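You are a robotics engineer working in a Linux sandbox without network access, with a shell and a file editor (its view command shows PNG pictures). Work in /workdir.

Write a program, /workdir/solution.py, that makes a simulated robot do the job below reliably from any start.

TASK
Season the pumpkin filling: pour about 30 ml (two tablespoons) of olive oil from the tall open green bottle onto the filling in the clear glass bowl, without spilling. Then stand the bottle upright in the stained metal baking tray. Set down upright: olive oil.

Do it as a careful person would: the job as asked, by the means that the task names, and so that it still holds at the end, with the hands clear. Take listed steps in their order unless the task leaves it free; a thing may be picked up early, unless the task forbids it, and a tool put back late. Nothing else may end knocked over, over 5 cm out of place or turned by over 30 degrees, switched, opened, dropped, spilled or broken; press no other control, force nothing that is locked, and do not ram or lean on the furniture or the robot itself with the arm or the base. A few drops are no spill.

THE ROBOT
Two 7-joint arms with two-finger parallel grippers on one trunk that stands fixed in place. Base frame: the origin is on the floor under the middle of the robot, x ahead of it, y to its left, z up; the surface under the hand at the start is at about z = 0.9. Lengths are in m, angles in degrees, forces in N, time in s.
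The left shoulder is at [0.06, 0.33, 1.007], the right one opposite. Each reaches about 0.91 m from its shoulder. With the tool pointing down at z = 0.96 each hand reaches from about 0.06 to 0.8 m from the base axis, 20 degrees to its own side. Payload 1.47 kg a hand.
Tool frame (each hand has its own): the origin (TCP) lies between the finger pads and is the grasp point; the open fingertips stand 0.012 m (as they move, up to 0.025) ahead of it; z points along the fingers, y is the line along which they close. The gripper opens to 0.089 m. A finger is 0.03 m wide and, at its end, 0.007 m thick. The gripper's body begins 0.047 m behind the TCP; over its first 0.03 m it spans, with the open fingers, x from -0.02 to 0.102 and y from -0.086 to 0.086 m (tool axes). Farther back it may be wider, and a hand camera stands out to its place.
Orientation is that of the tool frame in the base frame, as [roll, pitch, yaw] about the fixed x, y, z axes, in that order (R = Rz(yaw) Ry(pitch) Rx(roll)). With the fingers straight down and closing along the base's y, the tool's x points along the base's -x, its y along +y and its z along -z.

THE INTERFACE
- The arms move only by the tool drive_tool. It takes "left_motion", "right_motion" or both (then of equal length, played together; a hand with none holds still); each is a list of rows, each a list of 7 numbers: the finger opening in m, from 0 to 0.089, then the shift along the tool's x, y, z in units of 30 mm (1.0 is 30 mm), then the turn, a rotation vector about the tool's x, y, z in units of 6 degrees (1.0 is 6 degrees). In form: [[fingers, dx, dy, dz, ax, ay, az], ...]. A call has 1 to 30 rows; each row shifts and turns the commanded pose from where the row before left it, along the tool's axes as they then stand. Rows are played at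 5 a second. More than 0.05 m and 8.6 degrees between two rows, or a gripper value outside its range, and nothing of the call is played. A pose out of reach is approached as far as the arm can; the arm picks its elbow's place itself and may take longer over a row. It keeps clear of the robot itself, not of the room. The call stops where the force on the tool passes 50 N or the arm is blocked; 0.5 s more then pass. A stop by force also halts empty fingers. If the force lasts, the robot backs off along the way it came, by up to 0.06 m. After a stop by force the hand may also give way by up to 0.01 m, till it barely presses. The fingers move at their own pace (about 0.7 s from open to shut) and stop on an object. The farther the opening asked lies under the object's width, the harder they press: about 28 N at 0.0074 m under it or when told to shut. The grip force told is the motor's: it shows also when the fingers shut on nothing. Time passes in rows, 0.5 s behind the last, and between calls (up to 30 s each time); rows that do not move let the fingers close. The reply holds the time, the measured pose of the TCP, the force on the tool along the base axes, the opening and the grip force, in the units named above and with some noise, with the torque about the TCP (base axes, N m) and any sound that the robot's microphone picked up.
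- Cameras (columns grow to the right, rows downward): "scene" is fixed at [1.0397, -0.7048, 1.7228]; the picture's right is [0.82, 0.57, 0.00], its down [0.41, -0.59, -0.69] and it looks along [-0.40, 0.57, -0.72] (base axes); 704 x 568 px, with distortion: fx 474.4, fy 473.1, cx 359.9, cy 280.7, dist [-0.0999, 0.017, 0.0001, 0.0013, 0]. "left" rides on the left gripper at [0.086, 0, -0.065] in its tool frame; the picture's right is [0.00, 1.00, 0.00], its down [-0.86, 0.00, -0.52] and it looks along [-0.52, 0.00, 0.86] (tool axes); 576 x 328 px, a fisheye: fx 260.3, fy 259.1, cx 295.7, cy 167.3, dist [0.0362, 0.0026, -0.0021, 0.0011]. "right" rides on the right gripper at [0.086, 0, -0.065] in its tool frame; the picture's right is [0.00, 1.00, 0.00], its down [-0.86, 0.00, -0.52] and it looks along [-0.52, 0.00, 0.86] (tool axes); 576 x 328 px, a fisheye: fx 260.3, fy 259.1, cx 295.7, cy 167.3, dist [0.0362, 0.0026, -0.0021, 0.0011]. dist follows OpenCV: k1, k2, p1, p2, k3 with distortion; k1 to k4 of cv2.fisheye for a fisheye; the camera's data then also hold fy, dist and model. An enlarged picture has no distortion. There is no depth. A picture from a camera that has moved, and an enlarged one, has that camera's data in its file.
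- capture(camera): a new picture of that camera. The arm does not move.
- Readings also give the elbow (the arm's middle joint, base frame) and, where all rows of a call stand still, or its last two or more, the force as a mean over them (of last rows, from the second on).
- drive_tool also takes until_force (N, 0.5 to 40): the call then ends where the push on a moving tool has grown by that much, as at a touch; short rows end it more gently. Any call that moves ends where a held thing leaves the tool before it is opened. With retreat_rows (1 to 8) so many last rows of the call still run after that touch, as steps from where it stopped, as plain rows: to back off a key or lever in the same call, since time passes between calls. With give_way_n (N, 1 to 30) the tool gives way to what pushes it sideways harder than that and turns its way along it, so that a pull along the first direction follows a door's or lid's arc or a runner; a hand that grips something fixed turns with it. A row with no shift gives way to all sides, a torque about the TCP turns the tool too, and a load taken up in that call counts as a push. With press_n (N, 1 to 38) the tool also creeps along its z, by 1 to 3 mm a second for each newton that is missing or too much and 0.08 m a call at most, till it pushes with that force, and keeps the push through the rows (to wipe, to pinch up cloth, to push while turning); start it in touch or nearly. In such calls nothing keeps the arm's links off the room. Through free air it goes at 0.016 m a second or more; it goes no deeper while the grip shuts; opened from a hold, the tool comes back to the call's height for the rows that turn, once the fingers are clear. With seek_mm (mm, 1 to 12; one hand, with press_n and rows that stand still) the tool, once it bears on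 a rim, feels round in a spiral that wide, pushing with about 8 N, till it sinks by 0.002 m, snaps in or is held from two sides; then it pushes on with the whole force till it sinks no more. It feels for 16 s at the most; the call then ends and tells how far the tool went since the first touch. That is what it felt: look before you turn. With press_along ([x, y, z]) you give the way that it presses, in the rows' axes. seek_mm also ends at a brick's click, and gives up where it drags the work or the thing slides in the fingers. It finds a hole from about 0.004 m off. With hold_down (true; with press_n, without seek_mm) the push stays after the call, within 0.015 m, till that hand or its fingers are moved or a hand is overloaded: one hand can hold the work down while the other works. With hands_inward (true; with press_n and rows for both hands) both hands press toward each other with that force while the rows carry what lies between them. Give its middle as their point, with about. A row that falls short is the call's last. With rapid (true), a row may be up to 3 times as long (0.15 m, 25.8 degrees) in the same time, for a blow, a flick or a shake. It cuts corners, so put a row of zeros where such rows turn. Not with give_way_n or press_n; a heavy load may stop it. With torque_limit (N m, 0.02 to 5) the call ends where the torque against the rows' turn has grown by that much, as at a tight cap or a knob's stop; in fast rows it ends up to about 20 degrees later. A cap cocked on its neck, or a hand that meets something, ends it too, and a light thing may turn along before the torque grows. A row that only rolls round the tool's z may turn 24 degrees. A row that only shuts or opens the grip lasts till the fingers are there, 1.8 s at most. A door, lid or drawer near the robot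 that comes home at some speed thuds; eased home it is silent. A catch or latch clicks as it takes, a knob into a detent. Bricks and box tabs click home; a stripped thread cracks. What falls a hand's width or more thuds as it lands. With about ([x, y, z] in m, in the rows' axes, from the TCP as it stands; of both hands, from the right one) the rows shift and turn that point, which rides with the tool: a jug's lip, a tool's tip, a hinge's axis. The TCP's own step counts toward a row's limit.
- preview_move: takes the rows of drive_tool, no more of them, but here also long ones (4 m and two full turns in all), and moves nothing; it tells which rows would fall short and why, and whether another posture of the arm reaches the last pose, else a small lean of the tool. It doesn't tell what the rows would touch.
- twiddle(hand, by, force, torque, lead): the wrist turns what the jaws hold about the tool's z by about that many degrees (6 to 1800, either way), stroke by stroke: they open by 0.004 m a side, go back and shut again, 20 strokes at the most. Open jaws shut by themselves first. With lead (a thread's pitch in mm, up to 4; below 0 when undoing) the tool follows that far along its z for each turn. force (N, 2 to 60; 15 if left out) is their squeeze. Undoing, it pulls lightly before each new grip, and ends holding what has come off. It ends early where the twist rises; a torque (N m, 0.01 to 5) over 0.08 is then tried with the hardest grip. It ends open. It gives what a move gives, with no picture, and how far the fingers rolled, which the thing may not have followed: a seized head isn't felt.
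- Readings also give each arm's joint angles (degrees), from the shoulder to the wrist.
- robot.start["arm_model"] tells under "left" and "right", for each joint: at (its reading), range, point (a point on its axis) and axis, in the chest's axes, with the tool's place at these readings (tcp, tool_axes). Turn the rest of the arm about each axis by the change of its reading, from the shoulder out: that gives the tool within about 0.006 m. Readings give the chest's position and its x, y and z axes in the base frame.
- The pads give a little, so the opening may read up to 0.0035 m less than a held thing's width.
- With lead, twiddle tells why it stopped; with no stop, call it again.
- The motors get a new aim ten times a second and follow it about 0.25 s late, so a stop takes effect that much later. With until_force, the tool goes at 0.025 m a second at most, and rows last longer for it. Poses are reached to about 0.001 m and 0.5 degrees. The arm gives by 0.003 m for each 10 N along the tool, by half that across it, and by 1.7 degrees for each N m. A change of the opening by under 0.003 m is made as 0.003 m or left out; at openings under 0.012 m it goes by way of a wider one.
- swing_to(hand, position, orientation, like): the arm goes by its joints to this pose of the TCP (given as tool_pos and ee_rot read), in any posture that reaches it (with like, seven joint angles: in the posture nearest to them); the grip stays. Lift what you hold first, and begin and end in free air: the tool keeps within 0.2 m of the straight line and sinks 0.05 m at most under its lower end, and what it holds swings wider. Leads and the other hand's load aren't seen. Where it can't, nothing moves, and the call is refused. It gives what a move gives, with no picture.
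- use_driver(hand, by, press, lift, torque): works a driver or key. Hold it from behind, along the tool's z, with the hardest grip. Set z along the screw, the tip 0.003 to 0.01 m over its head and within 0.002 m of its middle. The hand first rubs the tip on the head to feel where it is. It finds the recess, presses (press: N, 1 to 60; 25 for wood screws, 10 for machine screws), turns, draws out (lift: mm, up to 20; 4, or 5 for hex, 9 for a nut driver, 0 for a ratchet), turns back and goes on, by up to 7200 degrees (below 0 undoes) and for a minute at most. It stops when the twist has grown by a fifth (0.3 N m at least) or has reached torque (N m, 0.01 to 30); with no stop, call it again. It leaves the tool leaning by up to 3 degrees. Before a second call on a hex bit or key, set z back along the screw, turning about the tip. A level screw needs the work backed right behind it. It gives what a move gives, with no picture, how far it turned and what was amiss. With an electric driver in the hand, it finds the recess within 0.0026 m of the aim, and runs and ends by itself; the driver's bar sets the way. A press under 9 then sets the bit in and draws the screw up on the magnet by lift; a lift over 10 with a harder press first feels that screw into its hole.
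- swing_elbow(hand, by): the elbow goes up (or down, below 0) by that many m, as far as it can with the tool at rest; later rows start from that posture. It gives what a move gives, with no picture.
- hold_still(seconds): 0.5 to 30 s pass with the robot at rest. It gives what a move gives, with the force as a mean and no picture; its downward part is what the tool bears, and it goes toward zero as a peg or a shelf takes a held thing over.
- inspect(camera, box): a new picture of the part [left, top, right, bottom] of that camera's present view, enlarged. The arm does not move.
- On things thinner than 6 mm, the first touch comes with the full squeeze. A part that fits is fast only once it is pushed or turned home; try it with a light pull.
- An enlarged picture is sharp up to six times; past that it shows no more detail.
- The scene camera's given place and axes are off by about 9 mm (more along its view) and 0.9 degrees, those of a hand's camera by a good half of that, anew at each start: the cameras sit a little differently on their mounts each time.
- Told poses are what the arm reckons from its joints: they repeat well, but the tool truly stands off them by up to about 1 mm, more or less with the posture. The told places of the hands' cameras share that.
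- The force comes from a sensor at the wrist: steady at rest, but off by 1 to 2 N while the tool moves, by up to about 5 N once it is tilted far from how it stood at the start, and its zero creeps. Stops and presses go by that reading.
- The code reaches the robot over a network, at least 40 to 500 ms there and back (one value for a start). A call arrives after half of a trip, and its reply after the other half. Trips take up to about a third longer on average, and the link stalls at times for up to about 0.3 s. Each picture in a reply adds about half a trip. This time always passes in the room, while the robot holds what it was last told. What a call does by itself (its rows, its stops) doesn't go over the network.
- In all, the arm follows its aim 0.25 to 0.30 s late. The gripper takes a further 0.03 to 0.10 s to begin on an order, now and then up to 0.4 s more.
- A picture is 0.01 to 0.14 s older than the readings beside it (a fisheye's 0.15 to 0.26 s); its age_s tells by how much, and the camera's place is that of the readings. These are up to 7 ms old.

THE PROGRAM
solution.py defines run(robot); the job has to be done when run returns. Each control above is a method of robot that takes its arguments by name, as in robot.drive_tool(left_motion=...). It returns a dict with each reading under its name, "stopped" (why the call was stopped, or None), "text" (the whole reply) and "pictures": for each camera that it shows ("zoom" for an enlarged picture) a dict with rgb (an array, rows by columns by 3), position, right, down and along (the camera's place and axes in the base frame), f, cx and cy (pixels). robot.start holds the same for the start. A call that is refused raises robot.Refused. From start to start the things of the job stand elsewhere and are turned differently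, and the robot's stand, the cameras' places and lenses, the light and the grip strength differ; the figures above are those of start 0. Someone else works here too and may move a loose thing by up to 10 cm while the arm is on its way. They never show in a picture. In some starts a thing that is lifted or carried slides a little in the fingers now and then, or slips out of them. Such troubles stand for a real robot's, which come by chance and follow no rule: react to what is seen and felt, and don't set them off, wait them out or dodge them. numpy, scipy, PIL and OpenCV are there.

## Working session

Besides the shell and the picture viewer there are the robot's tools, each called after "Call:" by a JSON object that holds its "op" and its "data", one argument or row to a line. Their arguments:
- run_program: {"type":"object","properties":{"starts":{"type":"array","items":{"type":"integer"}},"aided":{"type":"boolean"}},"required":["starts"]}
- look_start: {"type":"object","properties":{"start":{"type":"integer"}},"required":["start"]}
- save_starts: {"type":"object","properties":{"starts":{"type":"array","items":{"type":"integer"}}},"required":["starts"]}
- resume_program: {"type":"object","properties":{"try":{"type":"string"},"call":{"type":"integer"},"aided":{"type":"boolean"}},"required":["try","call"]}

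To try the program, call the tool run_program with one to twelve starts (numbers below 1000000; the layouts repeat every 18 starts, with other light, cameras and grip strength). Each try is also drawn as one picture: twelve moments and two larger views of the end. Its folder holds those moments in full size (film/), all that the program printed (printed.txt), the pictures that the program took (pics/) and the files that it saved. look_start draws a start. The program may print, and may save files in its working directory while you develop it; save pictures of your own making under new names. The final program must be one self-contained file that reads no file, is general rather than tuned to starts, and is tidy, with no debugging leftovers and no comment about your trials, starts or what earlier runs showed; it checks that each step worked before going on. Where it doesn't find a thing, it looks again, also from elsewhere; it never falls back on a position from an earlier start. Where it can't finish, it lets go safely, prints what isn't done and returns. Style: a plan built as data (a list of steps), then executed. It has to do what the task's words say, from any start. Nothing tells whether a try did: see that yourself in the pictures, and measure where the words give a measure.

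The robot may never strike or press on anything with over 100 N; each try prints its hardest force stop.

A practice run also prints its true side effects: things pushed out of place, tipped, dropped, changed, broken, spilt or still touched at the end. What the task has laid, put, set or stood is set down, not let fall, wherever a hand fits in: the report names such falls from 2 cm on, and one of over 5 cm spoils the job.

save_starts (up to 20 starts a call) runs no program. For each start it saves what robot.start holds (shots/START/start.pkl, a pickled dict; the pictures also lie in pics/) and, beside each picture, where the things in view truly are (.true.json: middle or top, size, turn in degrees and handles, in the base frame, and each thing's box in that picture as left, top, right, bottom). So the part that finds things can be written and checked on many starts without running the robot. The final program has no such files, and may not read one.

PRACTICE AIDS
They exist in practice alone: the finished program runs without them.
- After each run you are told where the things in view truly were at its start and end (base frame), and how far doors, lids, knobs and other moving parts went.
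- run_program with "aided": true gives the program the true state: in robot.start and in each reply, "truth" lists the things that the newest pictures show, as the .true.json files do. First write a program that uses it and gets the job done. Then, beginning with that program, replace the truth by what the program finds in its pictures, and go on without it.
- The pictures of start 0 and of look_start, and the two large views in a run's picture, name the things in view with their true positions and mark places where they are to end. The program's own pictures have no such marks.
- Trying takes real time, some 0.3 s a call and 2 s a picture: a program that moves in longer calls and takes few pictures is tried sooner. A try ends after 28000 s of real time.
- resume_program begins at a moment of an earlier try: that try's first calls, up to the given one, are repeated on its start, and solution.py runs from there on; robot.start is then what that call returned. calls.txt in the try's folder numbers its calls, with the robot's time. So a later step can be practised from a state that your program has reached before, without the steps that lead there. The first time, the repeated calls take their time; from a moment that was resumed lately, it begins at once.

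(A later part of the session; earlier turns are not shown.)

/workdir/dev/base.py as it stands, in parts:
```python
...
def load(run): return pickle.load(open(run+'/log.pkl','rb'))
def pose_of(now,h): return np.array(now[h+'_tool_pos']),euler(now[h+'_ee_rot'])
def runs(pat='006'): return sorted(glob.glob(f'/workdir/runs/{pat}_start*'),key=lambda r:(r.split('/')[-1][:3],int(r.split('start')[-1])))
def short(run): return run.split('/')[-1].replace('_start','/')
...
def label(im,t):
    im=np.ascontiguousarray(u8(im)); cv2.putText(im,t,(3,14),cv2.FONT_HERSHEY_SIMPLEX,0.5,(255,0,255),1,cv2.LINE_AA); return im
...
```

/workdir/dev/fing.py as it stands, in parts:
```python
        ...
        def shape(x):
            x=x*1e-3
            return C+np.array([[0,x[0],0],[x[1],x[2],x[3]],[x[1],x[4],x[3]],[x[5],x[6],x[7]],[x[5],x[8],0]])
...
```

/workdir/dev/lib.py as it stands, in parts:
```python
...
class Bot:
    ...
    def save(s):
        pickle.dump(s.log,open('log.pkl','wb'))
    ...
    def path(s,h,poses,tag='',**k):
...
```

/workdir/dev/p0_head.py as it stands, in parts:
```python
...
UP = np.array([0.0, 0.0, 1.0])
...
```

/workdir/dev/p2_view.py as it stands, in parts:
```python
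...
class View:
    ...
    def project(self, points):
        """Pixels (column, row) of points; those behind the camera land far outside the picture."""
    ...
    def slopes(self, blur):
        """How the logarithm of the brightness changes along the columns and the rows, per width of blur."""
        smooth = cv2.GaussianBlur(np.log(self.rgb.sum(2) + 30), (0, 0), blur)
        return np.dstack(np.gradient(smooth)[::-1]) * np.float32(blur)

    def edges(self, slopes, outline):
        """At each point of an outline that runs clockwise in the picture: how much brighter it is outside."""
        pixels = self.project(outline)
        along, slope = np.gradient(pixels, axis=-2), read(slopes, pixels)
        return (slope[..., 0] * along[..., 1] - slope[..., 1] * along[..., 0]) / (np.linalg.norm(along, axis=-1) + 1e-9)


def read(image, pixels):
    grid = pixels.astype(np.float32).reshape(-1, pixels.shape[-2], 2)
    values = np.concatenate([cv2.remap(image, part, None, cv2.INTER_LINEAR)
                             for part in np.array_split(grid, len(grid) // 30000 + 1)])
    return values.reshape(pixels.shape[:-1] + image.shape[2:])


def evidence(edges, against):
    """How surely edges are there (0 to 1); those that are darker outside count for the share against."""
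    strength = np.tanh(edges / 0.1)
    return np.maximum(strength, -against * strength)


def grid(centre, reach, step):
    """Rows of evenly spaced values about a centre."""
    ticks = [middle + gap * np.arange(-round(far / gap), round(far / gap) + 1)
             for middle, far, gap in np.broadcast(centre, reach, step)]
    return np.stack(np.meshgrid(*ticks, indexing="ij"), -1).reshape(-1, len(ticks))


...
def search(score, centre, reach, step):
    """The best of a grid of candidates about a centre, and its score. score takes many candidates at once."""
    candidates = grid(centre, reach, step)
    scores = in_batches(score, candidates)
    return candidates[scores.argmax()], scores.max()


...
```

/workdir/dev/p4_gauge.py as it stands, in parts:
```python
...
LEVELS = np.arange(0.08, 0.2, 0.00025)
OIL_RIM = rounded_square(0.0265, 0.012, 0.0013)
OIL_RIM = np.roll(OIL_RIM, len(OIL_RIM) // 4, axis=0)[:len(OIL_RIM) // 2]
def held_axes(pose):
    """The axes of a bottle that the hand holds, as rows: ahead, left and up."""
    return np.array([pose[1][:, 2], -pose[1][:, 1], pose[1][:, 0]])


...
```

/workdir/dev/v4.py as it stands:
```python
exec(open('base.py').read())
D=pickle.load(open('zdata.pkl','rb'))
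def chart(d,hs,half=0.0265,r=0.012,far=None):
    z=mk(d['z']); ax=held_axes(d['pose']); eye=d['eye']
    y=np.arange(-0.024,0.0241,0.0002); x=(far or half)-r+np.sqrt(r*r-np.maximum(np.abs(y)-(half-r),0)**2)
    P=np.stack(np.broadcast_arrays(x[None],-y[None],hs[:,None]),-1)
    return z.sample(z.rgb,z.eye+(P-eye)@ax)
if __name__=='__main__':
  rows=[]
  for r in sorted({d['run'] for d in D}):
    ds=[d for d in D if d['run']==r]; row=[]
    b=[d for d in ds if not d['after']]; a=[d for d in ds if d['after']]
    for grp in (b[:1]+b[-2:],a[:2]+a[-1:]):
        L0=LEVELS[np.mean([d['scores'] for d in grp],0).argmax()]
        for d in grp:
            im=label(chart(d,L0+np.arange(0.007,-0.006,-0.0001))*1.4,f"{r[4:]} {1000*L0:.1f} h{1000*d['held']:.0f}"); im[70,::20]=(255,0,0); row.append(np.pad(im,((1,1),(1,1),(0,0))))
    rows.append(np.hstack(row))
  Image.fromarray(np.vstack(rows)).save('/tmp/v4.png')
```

```bash
cd /workdir/dev; cat > lens.py <<'EOF'
exec(open('v4.py').read().split("if __name__")[0])
from scipy.signal import find_peaks
def profile(d,hs,sig=0.00025,lo=50,hi=191):
    C=np.log(chart(d,hs)+12)[:,lo:hi]
    S=cv2.GaussianBlur(C,(0,0),sigmaX=4,sigmaY=sig/0.0001)
    G=-np.gradient(S,axis=0)*sig/0.0001
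    e=np.tanh(np.maximum(G.mean(2),-0.3*G.mean(2))/0.04)[:,::4]
    n=e.shape[1]; t=np.linspace(-1,1,n); best=0
    for a in np.arange(-9,10,1.5):
        for b in np.arange(-9,10,3):
            idx=np.clip(np.arange(len(hs))[:,None]+np.round(a*t+b*(t*t-1/3)).astype(int),0,len(hs)-1)
            best=np.maximum(best,e[idx,np.arange(n)].mean(1)-0.004*abs(a)-0.004*abs(b))
    return best
if __name__=='__main__':
    R=[]; rows=[]
    for r in sorted({d['run'] for d in D if d['scan']}):
        ds=sorted([d for d in D if d['run']==r and d['scan']],key=lambda d:d['eye'][2]); L0=LEVELS[np.mean([d['scores'] for d in ds[:4]],0).argmax()]
        for d in ds:
            hs=L0+np.arange(0.010,-0.004,-0.0001); p=profile(d,hs); k=find_peaks(p,height=0.68*p.max(),prominence=0.05)[0]; k=k[0] if len(k) else p.argmax()
            R.append((int(r[4:]),*d['eye'],hs[k],p[k]))
        print(r,np.round([1000*x[4] for x in R[-len(ds):]],1))
    np.save('lens.npy',R)
EOF
python lens.py; cat > lens2.py <<'EOF'
import numpy as np, matplotlib; matplotlib.use('Agg'); import matplotlib.pyplot as plt
from scipy.optimize import least_squares
R=np.load('lens.npy'); ids=np.unique(R[:,0]); k=np.searchsorted(ids,R[:,0]); ex,ez,app=R[:,1]*1000,R[:,3]*1000,R[:,4]*1000
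slope=(ez-app)/(26.5-ex); entry=ez-slope*(-30.5-ex)
K=np.array([176,192,193.5,196,199,206,222.])
def model(p):
    g=np.interp(entry,K,[0,p[0],p[1],p[2],p[3],p[4],p[5]]); return p[8:][k]+g*(p[6]+slope**p[7])
p0=np.r_[0,1,4,5,4,3,0.2,1.5,[app[k==i].min() for i in range(len(ids))]]
s=least_squares(lambda p:model(p)-app,p0,loss='soft_l1',f_scale=0.3); print(np.round(s.x,2)); res=app-model(s.x); print(res.std(),np.median(abs(res)))
f,a=plt.subplots(1,2,figsize=(15,6)); c=a[0].scatter(entry,app-s.x[8:][k],c=slope); plt.colorbar(c); a[0].grid()
for i in range(len(ids)): a[0].plot(entry[k==i],(app-s.x[8:][k])[k==i],lw=0.4,c='gray')
a[1].scatter(entry,res,c=slope); a[1].grid(); plt.savefig('/tmp/lens.png')
EOF
python lens2.py
```

```text
010/52 [167.2 167.3 167.6 168.1 168.6 168.6 169.2 168.9 169.2 168.7 169.  169.1]
010/53 [134.1 133.4 133.1 133.2 133.7 133.  133.2 135.3 139.7 140.4 138.  137.6]
010/54 [164.5 164.8 165.  166.5 167.  167.2 166.6 166.6 166.6 166.5 166.5 165.1]
010/55 [155.3 157.4 154.3 156.4 149.6 150.  153.1 153.8 155.2 154.  151.7 150.9]
010/56 [170.7 170.9 171.3 171.7 172.5 172.3 172.9 173.  173.  173.6 173.  173.9]
010/57 [186.8 189.1 180.7 181.  181.2 182.9 181.4 181.4 181.5 181.5 181.4 181.2]
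010/59 [154.3 153.6 153.5 153.4 152.9 152.9 153.3 155.7 156.1 156.5 156.7 156.7]
010/60 [157.8 157.8 157.8 160.  161.1 161.2 161.1 161.  160.9 160.6 161.3 161.3]
010/61 [157.3 156.9 156.7 156.3 157.4 158.6 159.6 159.4 159.9 159.7 159.8 159.8]
010/62 [135.8 136.1 136.1 136.  136.3 138.  141.  140.9 141.2 139.9 139.2 137.2]
010/63 [152.6 152.4 152.7 154.4 155.2 155.5 155.8 155.3 155.5 154.7 155.5 154.1]
010/64 [139.6 139.2 140.  138.  138.  137.4 138.5 142.6 144.2 142.7 143.8 142.7]Traceback (most recent call last):
  File "/workdir/dev/lens2.py", line 1, in <module>
    import numpy as np, matplotlib; matplotlib.use('Agg'); import matplotlib.pyplot as plt
    ^^^^^^^^^^^^^^^^^^^^^^^^^^^^^^
ModuleNotFoundError: No module named 'matplotlib'
```

```bash
cd /workdir/dev; cat > lens2.py <<'EOF'
import numpy as np
from scipy.optimize import least_squares
R=np.load('lens.npy'); ok=np.ones(len(R),bool); ok[[36,37,38,39,60,61]]=False; R=R[ok]
ids=np.unique(R[:,0]); k=np.searchsorted(ids,R[:,0]); ex,ez,app=R[:,1]*1000,R[:,3]*1000,R[:,4]*1000
slope=(ez-app)/(26.5-ex); entry=ez-slope*(-30.5-ex)
def fit(model,p0,name):
    n=len(p0); s=least_squares(lambda p:p[n:][k]+model(p)-app,np.r_[p0,[app[k==i].min() for i in range(len(ids))]],loss='soft_l1',f_scale=0.3)
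    res=app-s.x[n:][k]-model(s.x); print(name,np.round(s.x[:n],2),round(res.std(),2),round(np.median(abs(res)),2)); return s.x[n:],res
K=np.array([176,191.5,193.5,196,199,206,222.])
fit(lambda p:np.interp(entry,K,[0,*p[:6]])*(p[6]+slope**p[7]),[0,1,4,5,4,3,0.2,1.5],'table')
fit(lambda p:np.interp(entry,[p[0],p[1],222],[0,1,p[2]])*(p[3]*slope),[192,197,0.5,5],'ramp')
L,res=fit(lambda p:np.interp(entry,[p[0],p[1],222],[0,1,p[2]])*(p[3]*slope)+p[4]*slope,[192,197,0.5,5,0],'ramp+depth')
for i in range(len(ids)): print(int(ids[i]),round(L[i],1),' '.join(f'{e:.0f}:{r:+.1f}' for e,r in zip(entry[k==i],res[k==i])))
EOF
python lens2.py
```

```text
table [-1.49  4.65  7.33  8.77  6.27  2.77 -0.47  0.58] 0.63 0.23
ramp [191.53 196.3    0.43   4.65] 0.67 0.29
ramp+depth [189.79 196.78   0.83   5.58  -4.14] 0.66 0.25
52 168.4 185:+0.1 188:+0.4 191:+0.6 195:-0.2 197:-0.5 200:-0.5 203:+0.1 204:-0.2 207:+0.2 209:-0.3 213:+0.0 216:+0.2
53 136.9 173:-0.0 175:-0.5 177:-0.6 181:-0.2 184:+0.4 186:-0.1 188:+0.3 192:+0.9 196:+2.2 200:+2.1 200:-0.3 204:-0.7
54 166.0 186:+0.1 188:+0.6 192:+0.1 197:-0.2 200:+0.3 203:+0.5 205:-0.1 208:-0.1 211:-0.1 214:-0.1 217:-0.0 221:-1.4
55 152.5 190:-0.0 192:-0.9 196:+0.2 199:+0.2 201:+1.7 205:+0.5 205:-1.9 208:-2.6
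56 172.3 183:-0.6 187:-0.2 190:+0.3 194:-0.3 197:-0.4 199:-0.6 202:+0.0 205:+0.1 208:+0.1 211:+0.8 213:+0.2 219:+1.2
57 180.9 196:-0.5 200:-0.3 202:-0.2 206:+1.6 207:+0.0 210:+0.0 213:+0.1 215:+0.2 218:+0.1 222:-0.1
59 155.5 176:+0.4 179:-0.1 182:+0.1 186:+0.2 187:-0.1 189:+0.0 192:-0.6 196:-0.2 197:-0.4 201:-0.0 204:+0.2 207:+0.3
60 160.0 184:-0.4 188:-0.1 191:-0.3 196:-0.5 199:+0.1 202:+0.2 204:+0.1 207:+0.1 210:-0.0 213:-0.3 216:+0.5 221:+0.7
61 158.7 177:-0.0 182:-0.0 184:-0.0 189:-0.1 193:-0.2 195:-0.0 198:-0.1 201:-0.3 204:+0.2 207:+0.1 211:+0.2 215:+0.3
62 139.4 176:-0.7 180:-0.1 184:+0.2 187:+0.4 191:+0.0 193:+0.2 198:+0.3 200:+0.2 204:+0.6 207:-0.7 210:-1.3 215:-3.2
63 154.5 184:+0.3 187:+0.4 191:+0.5 195:-0.2 198:-0.4 202:-0.0 204:+0.3 206:-0.2 208:+0.0 211:-0.7 216:+0.2 218:-1.1
64 141.8 175:+0.3 178:+0.2 183:+1.3 184:-0.5 186:-0.3 189:-0.7 192:-0.8 195:+0.5 199:+1.1 201:-0.4 204:+0.7 208:-0.3
```

```bash
cd /workdir/dev; cat > z2.py <<'EOF'
exec(open('lens.py').read().split("if __name__=='__main__':\n    R")[0])
def true_of(app,eye,P=(0.18979,0.19678,0.83,0.00558,-0.00414)):
    slope=(eye[2]-app)/(0.0265-eye[0]); entry=eye[2]-slope*(-0.0305-eye[0])
    return app-slope*(P[3]*np.interp(entry,[P[0],P[1],0.222],[0,1,P[2]])+P[4])
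RAMP=(0.19153,0.1963,0.43,0.00465,0)
if __name__=='__main__':
  import itertools
  out={}
  for r,g in itertools.groupby([d for d in D if not d['scan']],lambda d:d['run']):
    g=list(g); o=''
    for after in (0,1):
        ds=[d for d in g if d['after']==after]; L0=LEVELS[np.mean([d['scores'] for d in ds],0).argmax()]
        for d in ds:
            hs=L0+np.arange(0.009,-0.005,-0.0001); p=profile(d,hs); k=find_peaks(p,height=0.68*p.max(),prominence=0.05)[0]; k=k[0] if len(k) else p.argmax()
            out[r,d['i']]=hs[k]; o+=f" {1000*true_of(hs[k],d['eye']):.1f}"
        o+=' |'
    print(r,'L' if g[0]['label'] else ' ',f"{g[0]['ml']/2.85:.1f}",o)
  pickle.dump(out,open('zapp.pkl','wb'))
EOF
python z2.py
```

```text
009/39   8.1  169.6 169.6 170.0 | 162.5 162.6 162.6 162.0 |
009/40   5.3  145.5 145.5 146.0 145.7 | 137.1 138.8 139.6 140.3 |
009/41   6.3  147.3 147.1 147.5 | 141.1 141.1 141.4 141.1 |
009/42   8.8  182.7 182.8 182.9 | 174.5 174.6 174.4 174.3 |
009/43   11.6  181.2 181.5 181.5 182.1 | 170.8 170.8 170.7 170.4 |
009/44   8.1  182.2 182.3 177.9 | 169.5 169.8 169.8 169.8 |
009/46   8.4  145.0 145.0 145.0 144.6 | 137.2 136.5 136.6 136.2 |
009/47 L 7.4  169.0 168.9 166.3 166.6 166.6 | 159.7 159.9 159.6 159.8 |
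009/48   8.8  145.9 145.9 145.4 | 136.9 136.8 136.6 136.1 136.6 135.9 |
009/49   3.5  167.7 167.9 167.6 168.0 | 164.0 164.3 164.0 164.2 |
009/50   8.1  162.2 161.9 162.5 163.5 | 155.7 161.9 157.2 155.0 |
009/51 L 8.8  154.2 154.2 154.5 | 149.8 149.9 149.9 149.0 |
010/52 L 9.8  168.2 168.2 168.0 168.0 168.1 168.1 168.1 | 159.1 159.1 159.1 158.8 |
010/53   8.1  137.0 137.1 137.0 137.3 | 129.0 129.6 128.4 128.0 |
010/54   1.8  165.6 165.6 165.5 165.5 165.6 | 163.9 163.9 165.8 163.6 |
010/55   8.4  151.6 151.6 151.0 156.5 150.8 157.2 | 143.3 143.0 144.6 142.7 |
010/56   8.1  171.9 172.1 169.5 | 161.6 161.5 162.7 164.0 |
010/57   9.5  180.6 180.6 180.4 180.2 | 171.9 175.3 172.7 171.7 |
010/59   8.8  154.6 154.5 154.9 | 147.2 147.1 147.1 147.0 |
010/60   6.0  159.8 159.8 159.5 159.8 160.0 160.1 160.0 | 154.8 154.9 153.9 153.7 153.6 |
010/61   8.8  158.7 158.7 159.1 159.2 | 150.4 150.2 150.4 150.3 |
010/62   8.8  138.9 138.9 139.2 138.6 | 130.4 130.3 130.7 129.7 |
010/63   8.8  154.3 154.3 154.4 153.8 154.2 153.7 153.8 | 144.8 145.4 145.7 146.2 |
010/64   6.7  141.0 141.0 140.9 140.6 | 134.4 134.3 134.4 135.0 |
```

```bash
cd /workdir/dev; cat > ev.py <<'EOF'
exec(open('z2.py').read().split("if __name__=='__main__':\n  import")[0])
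REF={'009/39':(169.7,162.5),'009/40':(145.7,140.0),'009/41':(147.3,141.1),'009/42':(182.8,174.4),'009/43':(181.5,170.7),'009/44':(177.9,169.8),'009/46':(145,136.6),'009/47':(166.5,159.7),'009/48':(145.7,136.7),'009/49':(167.8,164.1),'009/50':(162.4,155.2),'009/51':(154.3,145.7),
'010/52':(165.6,156.0),'010/53':(137.1,128.9),'010/54':(165.5,163.8),'010/55':(151.3,143.1),'010/56':(172,164.1),'010/57':(180.5,171.8),'010/59':(154.7,147.1),'010/60':(159.8,154.0),'010/61':(158.9,150.3),'010/62':(138.9,130.3),'010/63':(154.1,145.5),'010/64':(140.9,134.4)}
if os.path.exists('ref2.json'): REF.update(json.load(open('ref2.json')))
DD=[d for d in D if 0.12<d['held']<0.152 and d['run'] in REF]
for d in DD: d['V']=mk(d['v']); d['ax']=held_axes(d['pose']); d['ref']=REF[d['run']][d['after']]/1000
def app_of(L,eye):
    a=np.arange(0.06,0.22,0.0002); return np.interp(L,true_of(a,eye),a)
def evaluate(fn,name,show=False,sel=lambda d:True):
    E=[];Mg=[]; ds=[d for d in DD if sel(d)]
    for d in ds:
        s=fn(d); d['s']=s; ap=np.abs(LEVELS-d['ref']); near=ap<0.0018
        E.append(LEVELS[near][s[near].argmax()]-d['ref']); Mg.append(s[near].max()-s[ap>0.0025].max())
    E=1000*np.array(E); Mg=np.array(Mg); lab=np.array([d['label'] for d in ds])
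    print(f"{name:28s} n {len(E)} bias {E.mean():.2f} sd {E.std():.2f} wrong {(Mg[~lab]<0).sum()}+{(Mg[lab]<0).sum()} low {(Mg[~lab]<0.05).sum()}+{(Mg[lab]<0.05).sum()} margin pct {np.round(np.percentile(Mg,[1,5,25,50]),2)}",flush=True)
    if show: print([(d['run'],d['i'],round(1000*d['held']),round(m,2),round(1000*(LEVELS[d['s'].argmax()]-d['ref']),1)) for d,m in zip(ds,map(float,Mg)) if m<0.03])
    return ds,E,Mg
EOF
cat > e1.py <<'EOF'
exec(open('ev.py').read())
def A(d,blur=0.9,far=0.5,against=0.5,tau=0.1,rim=OIL_RIM,up=0.0,side=1.0):
    view,axes,eye=d['V'],d['ax'],d['eye']
    outlines=rim+app_of(LEVELS,eye)[:,None,None]*UP-eye
    weights=np.where(rim[:,0]>rim[:,0].max()-0.0002,far,np.where(rim[:,0]<0.0145,side,1.0)); slopes=view.slopes(blur)
    s=np.max([evidence(view.edges(slopes, view.eye + (outlines + [0, aside, 0]) @ axes)*0.1/tau, against) @ weights for aside in np.linspace(-0.0012, 0.0012, 7)], axis=0) / weights.sum()
    return s
if __name__=='__main__':
    evaluate(A,'base',True)
    for tau in (0.05,0.025): evaluate(lambda d:A(d,tau=tau),f'tau {tau}')
    for b in (0.6,1.3): evaluate(lambda d:A(d,blur=b,tau=0.05),f'blur {b} tau .05')
    for sd in (0,0.5): evaluate(lambda d:A(d,side=sd,tau=0.05),f'side {sd}')
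    for f in (0.25,1): evaluate(lambda d:A(d,far=f,tau=0.05),f'far {f}')
    for a in (0,0.8): evaluate(lambda d:A(d,against=a,tau=0.05),f'against {a}')
EOF
python e1.py
```

```text
base                         n 283 bias -0.14 sd 0.71 wrong 25+3 low 43+6 margin pct [-0.18 -0.06  0.07  0.19]
[('009/47', 28, 125, 0.02, np.float64(-1.7)), ('009/47', 48, 125, -0.15, np.float64(-3.7)), ('009/47', 52, 125, -0.18, np.float64(-3.4)), ('009/47', 56, 125, -0.16, np.float64(-3.7)), ('009/47', 63, 125, 0.02, np.float64(0.1)), ('009/48', 19, 124, 0.02, np.float64(0.1)), ('009/48', 22, 124, 0.02, np.float64(-1.2)), ('009/48', 40, 124, -0.01, np.float64(-2.7)), ('009/48', 44, 124, -0.06, np.float64(-2.7)), ('009/48', 48, 124, -0.02, np.float64(-2.9)), ('009/48', 52, 124, -0.07, np.float64(-2.7)), ('010/53', 41, 145, 0.03, np.float64(1.7)), ('010/54', 87, 124, -0.04, np.float64(31.0)), ('010/55', 42, 144, -0.1, np.float64(3.0)), ('010/55', 91, 132, 0.02, np.float64(-0.3)), ('010/55', 97, 131, -0.01, np.float64(-3.0)), ('010/56', 75, 133, -0.06, np.float64(-4.2)), ('010/56', 78, 133, -0.04, np.float64(-4.0)), ('010/56', 84, 131, -0.1, np.float64(-2.5)), ('010/56', 92, 131, -0.23, np.float64(-2.8)), ('010/56', 96, 131, -0.2, np.float64(-2.8)), ('010/56', 100, 132, 0.01, np.float64(-1.6)), ('010/56', 106, 132, -0.03, np.float64(-4.1)), ('010/59', 36, 142, -0.01, np.float64(-2.2)), ('010/59', 39, 145, -0.06, np.float64(-2.7)), ('010/59', 42, 151, 0.02, np.float64(-1.9)), ('010/60', 86, 135, 0.02, np.float64(-0.0)), ('010/60', 122, 143, -0.03, np.float64(-2.7)), ('010/60', 154, 135, -0.06, np.float64(-4.0)), ('010/61', 33, 137, -0.02, np.float64(-2.1)), ('010/61', 36, 142, -0.05, np.float64(-3.9)), ('010/61', 39, 146, -0.08, np.float64(-2.1)), ('010/61', 42, 150, -0.19, np.float64(-2.6)),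 ('010/63', 73, 128, -0.03, np.float64(-2.8)), ('010/63', 79, 129, 0.01, np.float64(-0.1)), ('010/63', 85, 128, -0.03, np.float64(-2.8)), ('010/63', 89, 128, -0.03, np.float64(-2.8)), ('010/63', 110, 131, -0.07, np.float64(-2.7)), ('010/64', 36, 141, 0.02, np.float64(-1.9))]
tau 0.05                     n 283 bias -0.13 sd 0.69 wrong 20+3 low 41+5 margin pct [-0.22 -0.05  0.08  0.21]
tau 0.025                    n 283 bias -0.12 sd 0.71 wrong 31+3 low 56+7 margin pct [-0.2  -0.05  0.07  0.18]
blur 0.6 tau .05             n 283 bias -0.11 sd 0.68 wrong 22+3 low 39+5 margin pct [-0.17 -0.04  0.08  0.22]
blur 1.3 tau .05             n 283 bias -0.15 sd 0.72 wrong 27+3 low 53+4 margin pct [-0.18 -0.05  0.07  0.2 ]
side 0                       n 283 bias 0.01 sd 0.62 wrong 19+3 low 25+6 margin pct [-0.17 -0.06  0.15  0.25]
side 0.5                     n 283 bias -0.08 sd 0.64 wrong 16+3 low 26+4 margin pct [-0.18 -0.04  0.11  0.24]
far 0.25                     n 283 bias -0.21 sd 0.73 wrong 27+3 low 52+5 margin pct [-0.22 -0.07  0.07  0.2 ]
far 1                        n 283 bias -0.05 sd 0.67 wrong 18+4 low 32+7 margin pct [-0.22 -0.05  0.09  0.22]
against 0                    n 283 bias -0.13 sd 0.69 wrong 28+3 low 46+5 margin pct [-0.24 -0.07  0.08  0.24]
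against 0.8                  n 283 bias -0.15 sd 0.69 wrong 17+3 low 41+5 margin pct [-0.19 -0.03  0.08  0.2 ]
```

```bash
cd /workdir/dev; sed -i "s/and d\['run'\] in REF\]/and d['run'] in REF and (d['scan'] or d['run'] not in ('010\/55','010\/56'))]/" ev.py; sed -i "s/round(1000\*(LEVELS\[d\['s'\].argmax()\]-d\['ref'\]),1)/round(float(1000*(LEVELS[d['s'].argmax()]-d['ref'])),1)/" ev.py; cat > e2.py <<'EOF'
exec(open('e1.py').read().split("if __name__")[0])
from scipy.ndimage import maximum_filter1d
def top(s,lam,a=6,b=22):
    ab=np.max([np.roll(s,-k) for k in range(a,b)],axis=0)
    return s-lam*np.maximum(ab-np.median(s),0)
def cached(key,**k):
    def f(d):
        if key not in d: d[key]=A(d,**k)
        return d[key]
    return f
if __name__=='__main__':
  for nm,k in dict(a=dict(tau=0.05,side=0.3,against=0.6),b=dict(tau=0.05,side=0.3,against=0.6,blur=0.6,far=0.7),c=dict(tau=0.08,side=0.3,against=0.3)).items():
    f=cached(nm,**k)
    for lam in (0,0.3,0.5,0.7): evaluate(lambda d:top(f(d),lam),f'{nm} lam {lam}',show=(nm=='a' and lam==0.5))
    evaluate(lambda d:top(f(d),0.5,8,22),f'{nm} lam .5 from 2mm')
EOF
python e2.py
```

```text
a lam 0                      n 266 bias -0.01 sd 0.60 wrong 11+3 low 21+3 margin pct [-0.12 -0.01  0.14  0.24]
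a lam 0.3                    n 266 bias 0.26 sd 0.54 wrong 11+5 low 15+6 margin pct [-0.11 -0.01  0.17  0.28]
a lam 0.5                    n 266 bias 0.38 sd 0.52 wrong 10+6 low 17+11 margin pct [-0.14 -0.01  0.17  0.3 ]
[('009/47', 56, 125, 0.03, 0.3), ('009/49', 21, 125, -0.13, 29.5), ('009/49', 24, 125, -0.14, 29.5), ('009/51', 51, 125, -0.02, 3.6), ('010/52', 15, 125, 0.01, 0.4), ('010/52', 61, 126, 0.03, 0.4), ('010/52', 83, 125, -0.01, 2.7), ('010/52', 86, 125, -0.02, 2.7), ('010/52', 92, 125, -0.12, 2.7), ('010/52', 98, 125, -0.1, 2.7), ('010/52', 102, 125, -0.15, 2.7), ('010/53', 41, 145, -0.01, 2.4), ('010/53', 44, 150, 0.0, 2.2), ('010/54', 87, 124, -0.13, 31.0), ('010/54', 115, 124, -0.05, 27.0), ('010/55', 42, 144, -0.18, 3.2), ('010/60', 122, 143, 0.03, -0.5), ('010/61', 39, 146, -0.02, -2.6), ('010/61', 42, 150, -0.16, -2.6), ('010/62', 34, 138, -0.08, 2.9), ('010/64', 39, 145, -0.09, 2.9), ('010/64', 42, 150, 0.03, 1.9)]
a lam 0.7                    n 266 bias 0.47 sd 0.48 wrong 12+12 low 17+16 margin pct [-0.2  -0.09  0.16  0.3 ]
a lam .5 from 2mm            n 266 bias 0.27 sd 0.51 wrong 9+6 low 13+10 margin pct [-0.14 -0.01  0.19  0.33]
b lam 0                      n 266 bias 0.05 sd 0.58 wrong 13+6 low 16+7 margin pct [-0.11 -0.03  0.15  0.24]
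b lam 0.3                    n 266 bias 0.24 sd 0.51 wrong 8+10 low 12+16 margin pct [-0.15 -0.02  0.18  0.29]
b lam 0.5                    n 266 bias 0.33 sd 0.48 wrong 9+13 low 12+19 margin pct [-0.21 -0.07  0.19  0.32]
b lam 0.7                    n 266 bias 0.38 sd 0.47 wrong 9+19 low 11+21 margin pct [-0.29 -0.1   0.19  0.32]
b lam .5 from 2mm            n 266 bias 0.24 sd 0.48 wrong 7+13 low 11+19 margin pct [-0.21 -0.05  0.2   0.34]
c lam 0                      n 266 bias 0.03 sd 0.59 wrong 11+3 low 22+7 margin pct [-0.13 -0.03  0.13  0.24]
c lam 0.3                    n 266 bias 0.20 sd 0.59 wrong 9+7 low 15+12 margin pct [-0.14 -0.02  0.16  0.28]
c lam 0.5                    n 266 bias 0.33 sd 0.52 wrong 10+9 low 14+14 margin pct [-0.18 -0.05  0.18  0.29]
c lam 0.7                    n 266 bias 0.40 sd 0.50 wrong 10+12 low 15+18 margin pct [-0.24 -0.11  0.18  0.29]
c lam .5 from 2mm            n 266 bias 0.27 sd 0.51 wrong 8+10 low 10+14 margin pct [-0.18 -0.05  0.2   0.32]
```

```bash
cd /workdir/dev; cat > flow2.py <<'EOF'
exec(open('ev.py').read().split("DD=[")[0])
import re
from scipy.optimize import least_squares
TRUE=json.load(open('true_ml.json'))
rows=[]
for run in runs('009')+runs('010'):
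    r=short(run); L=load(run); h=L[-1][6]
    tilt=float(re.search(r'tilt ([\d.]+)',open(run+'/printed.txt').read()).group(1))
    t=[i for i,l in enumerate(L) if 'tip_bottle' in l[1]]
    p0,p1,p2=[pose_of(L[i][4],h) for i in t[:3]]
    meas=np.degrees(np.arccos(p1[1][2,0])); pitch=np.degrees(np.arcsin(p1[1][2,2]))
    held=L[t[0]][7]['held_at']; ha=[l[7]['held_at'] for l in L[t[2]:t[2]+6]][-1]
    dur=L[t[2]][4]['time']-L[t[1]][4]['time']; way=L[t[0]][7]['station'][1]
    gap=L[t[1]][4][h+'_finger_gap']; mom=np.array(L[t[1]][4][h+'_moment'])@p1[1][:,2]*way
    rows.append((REF[r][0],tilt,TRUE[r],meas-(tilt-7),pitch,1000*held,1000*ha,dur,way,h=='left',1000*gap,mom,L[t[1]][4][h+'_grip_force'],r))
pickle.dump(rows,open('flowrows.pkl','wb'))
A=np.array([x[:-1] for x in rows],float); Lv,T,ml=A[:,0],A[:,1],A[:,2]
f=lambda p:p[0]*np.maximum(T-(p[1]-p[2]*(Lv-150)),0)**2.45
s=least_squares(lambda p:f(p)-ml,[0.9,83.65,0.076],loss='soft_l1'); res=ml-f(s.x); print(s.x,res.std())
print('L tilt ml dtilt pitch held held2 dur way left gap mom grip')
for x,e in sorted(zip(rows,res),key=lambda x:x[1]): print(f'{e:+.1f}',' '.join(f'{float(v):.2f}' for v in x[:-1]),x[-1])
EOF
python flow2.py
```

```text
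[8.58942312e-01 8.37749138e+01 8.20340090e-02] 2.5567537397313793
L tilt ml dtilt pitch held held2 dur way left gap mom grip
-5.3 147.30 87.84 18.00 -0.04 0.00 125.50 125.40 5.80 1.00 0.00 61.50 -0.14 27.40 009/41
-4.6 140.90 88.39 19.00 -0.29 -0.30 124.60 124.60 6.10 1.00 0.00 61.10 -0.17 27.40 010/64
-4.3 165.50 85.15 5.00 0.05 -0.29 124.00 123.60 6.00 -1.00 0.00 62.80 -0.13 27.60 010/54
-4.0 154.30 87.63 25.00 -0.03 0.10 125.80 125.70 5.80 1.00 0.00 61.10 -0.14 25.60 009/51
-2.8 166.50 86.30 21.00 0.00 0.00 125.40 125.20 5.80 -1.00 1.00 63.20 -0.15 27.60 009/47
-2.2 177.90 85.46 23.00 -0.36 -0.10 129.20 129.00 5.90 1.00 0.00 61.20 -0.24 26.00 009/44
-1.3 172.00 85.88 23.00 -0.38 -0.10 131.50 131.30 6.00 1.00 0.00 60.80 -0.20 27.50 010/56
-1.0 165.60 86.70 28.00 -0.10 -0.30 125.10 127.30 5.80 1.00 0.00 62.40 -0.17 27.90 010/52
-0.7 159.80 86.41 17.00 -0.01 -0.10 143.40 143.40 6.00 -1.00 1.00 61.10 -0.28 28.30 010/60
-0.6 145.70 87.39 15.00 -0.19 0.00 139.00 149.20 6.10 1.00 0.00 61.20 -0.25 26.70 009/40
-0.4 169.70 86.01 23.00 -0.31 0.20 130.10 130.40 5.90 -1.00 1.00 61.20 -0.19 27.70 009/39
-0.2 137.10 88.67 23.00 -0.07 -0.10 124.80 125.10 6.00 -1.00 0.00 61.20 -0.11 27.30 010/53
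+0.0 182.80 85.04 25.00 -0.14 -0.10 124.90 125.00 6.20 -1.00 1.00 61.20 -0.16 27.20 009/42
+0.4 145.00 88.05 24.00 -0.25 -0.10 125.60 125.70 5.90 1.00 0.00 61.10 -0.07 28.00 009/46
+0.5 167.80 84.98 10.00 -0.28 0.29 132.60 136.50 6.30 -1.00 0.00 61.20 -0.22 22.50 009/49
+0.6 145.70 88.05 25.00 -0.15 0.20 124.30 124.30 5.80 1.00 0.00 61.30 -0.17 27.90 009/48
+1.6 162.40 86.47 23.00 -0.27 0.10 130.00 142.50 5.90 -1.00 0.00 61.20 -0.21 27.00 009/50
+1.7 158.90 86.89 25.00 -0.19 -0.20 126.00 125.90 6.20 1.00 0.00 61.20 -0.20 27.90 010/61
+2.0 180.50 85.23 27.00 -0.23 0.29 124.70 131.90 6.00 -1.00 1.00 61.20 -0.16 27.50 010/57
+2.2 138.90 88.50 25.00 -0.10 0.00 125.30 125.60 5.80 1.00 0.00 61.20 -0.08 27.70 010/62
+2.4 154.70 87.19 25.00 -0.09 0.00 125.00 125.30 6.10 1.00 0.00 61.60 -0.14 27.60 010/59
+2.9 151.30 87.36 24.00 -0.36 0.10 130.20 135.80 5.90 -1.00 0.00 60.80 -0.19 23.90 010/55
+3.4 181.50 85.43 33.00 -0.23 -0.10 125.10 125.20 5.90 1.00 0.00 61.20 -0.13 28.10 009/43
+4.1 154.10 87.12 25.00 -0.32 0.00 128.50 128.50 6.10 1.00 0.00 61.20 -0.19 23.80 010/63
```

```bash
cd /workdir/dev; cat > v6.py <<'EOF'
exec(open('e2.py').read().split("if __name__=='__main__':\n  for")[0])
def tile(d,s):
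    v=d['V']; im=cv2.resize(v.rgb[20:300,160:440]*1.3,None,fx=1.35,fy=1.35,interpolation=cv2.INTER_CUBIC)
    for L,c in ((d['ref'],(0,255,255)),(LEVELS[s.argmax()],(255,0,0))):
        for q in v.project(v.eye+(OIL_RIM+app_of(L,d['eye'])*UP-d['eye'])@d['ax'])[::5]: cv2.circle(im,tuple(np.int32((q-[160,20]+0.5)*1.35).tolist()),1,c,-1)
    return label(im,f"{d['run']} {d['i']} {1000*d['ref']:.1f} {1000*LEVELS[s.argmax()]:.1f} h{1000*d['held']:.0f}")
if __name__=='__main__':
  want=[('009/49',21),('010/54',87),('010/54',115),('010/52',92),('010/53',41),('010/55',42),('010/61',42),('010/62',34)]
  T=[tile(d,top(A(d,tau=0.05,side=0.3,against=0.6),0.5)) for d in DD if (d['run'],d['i']) in want]
  Image.fromarray(np.vstack([np.hstack(T[:4]),np.hstack(T[4:])])).save('/tmp/v6.png')
EOF
python v6.py
```

```text
(no output)
```

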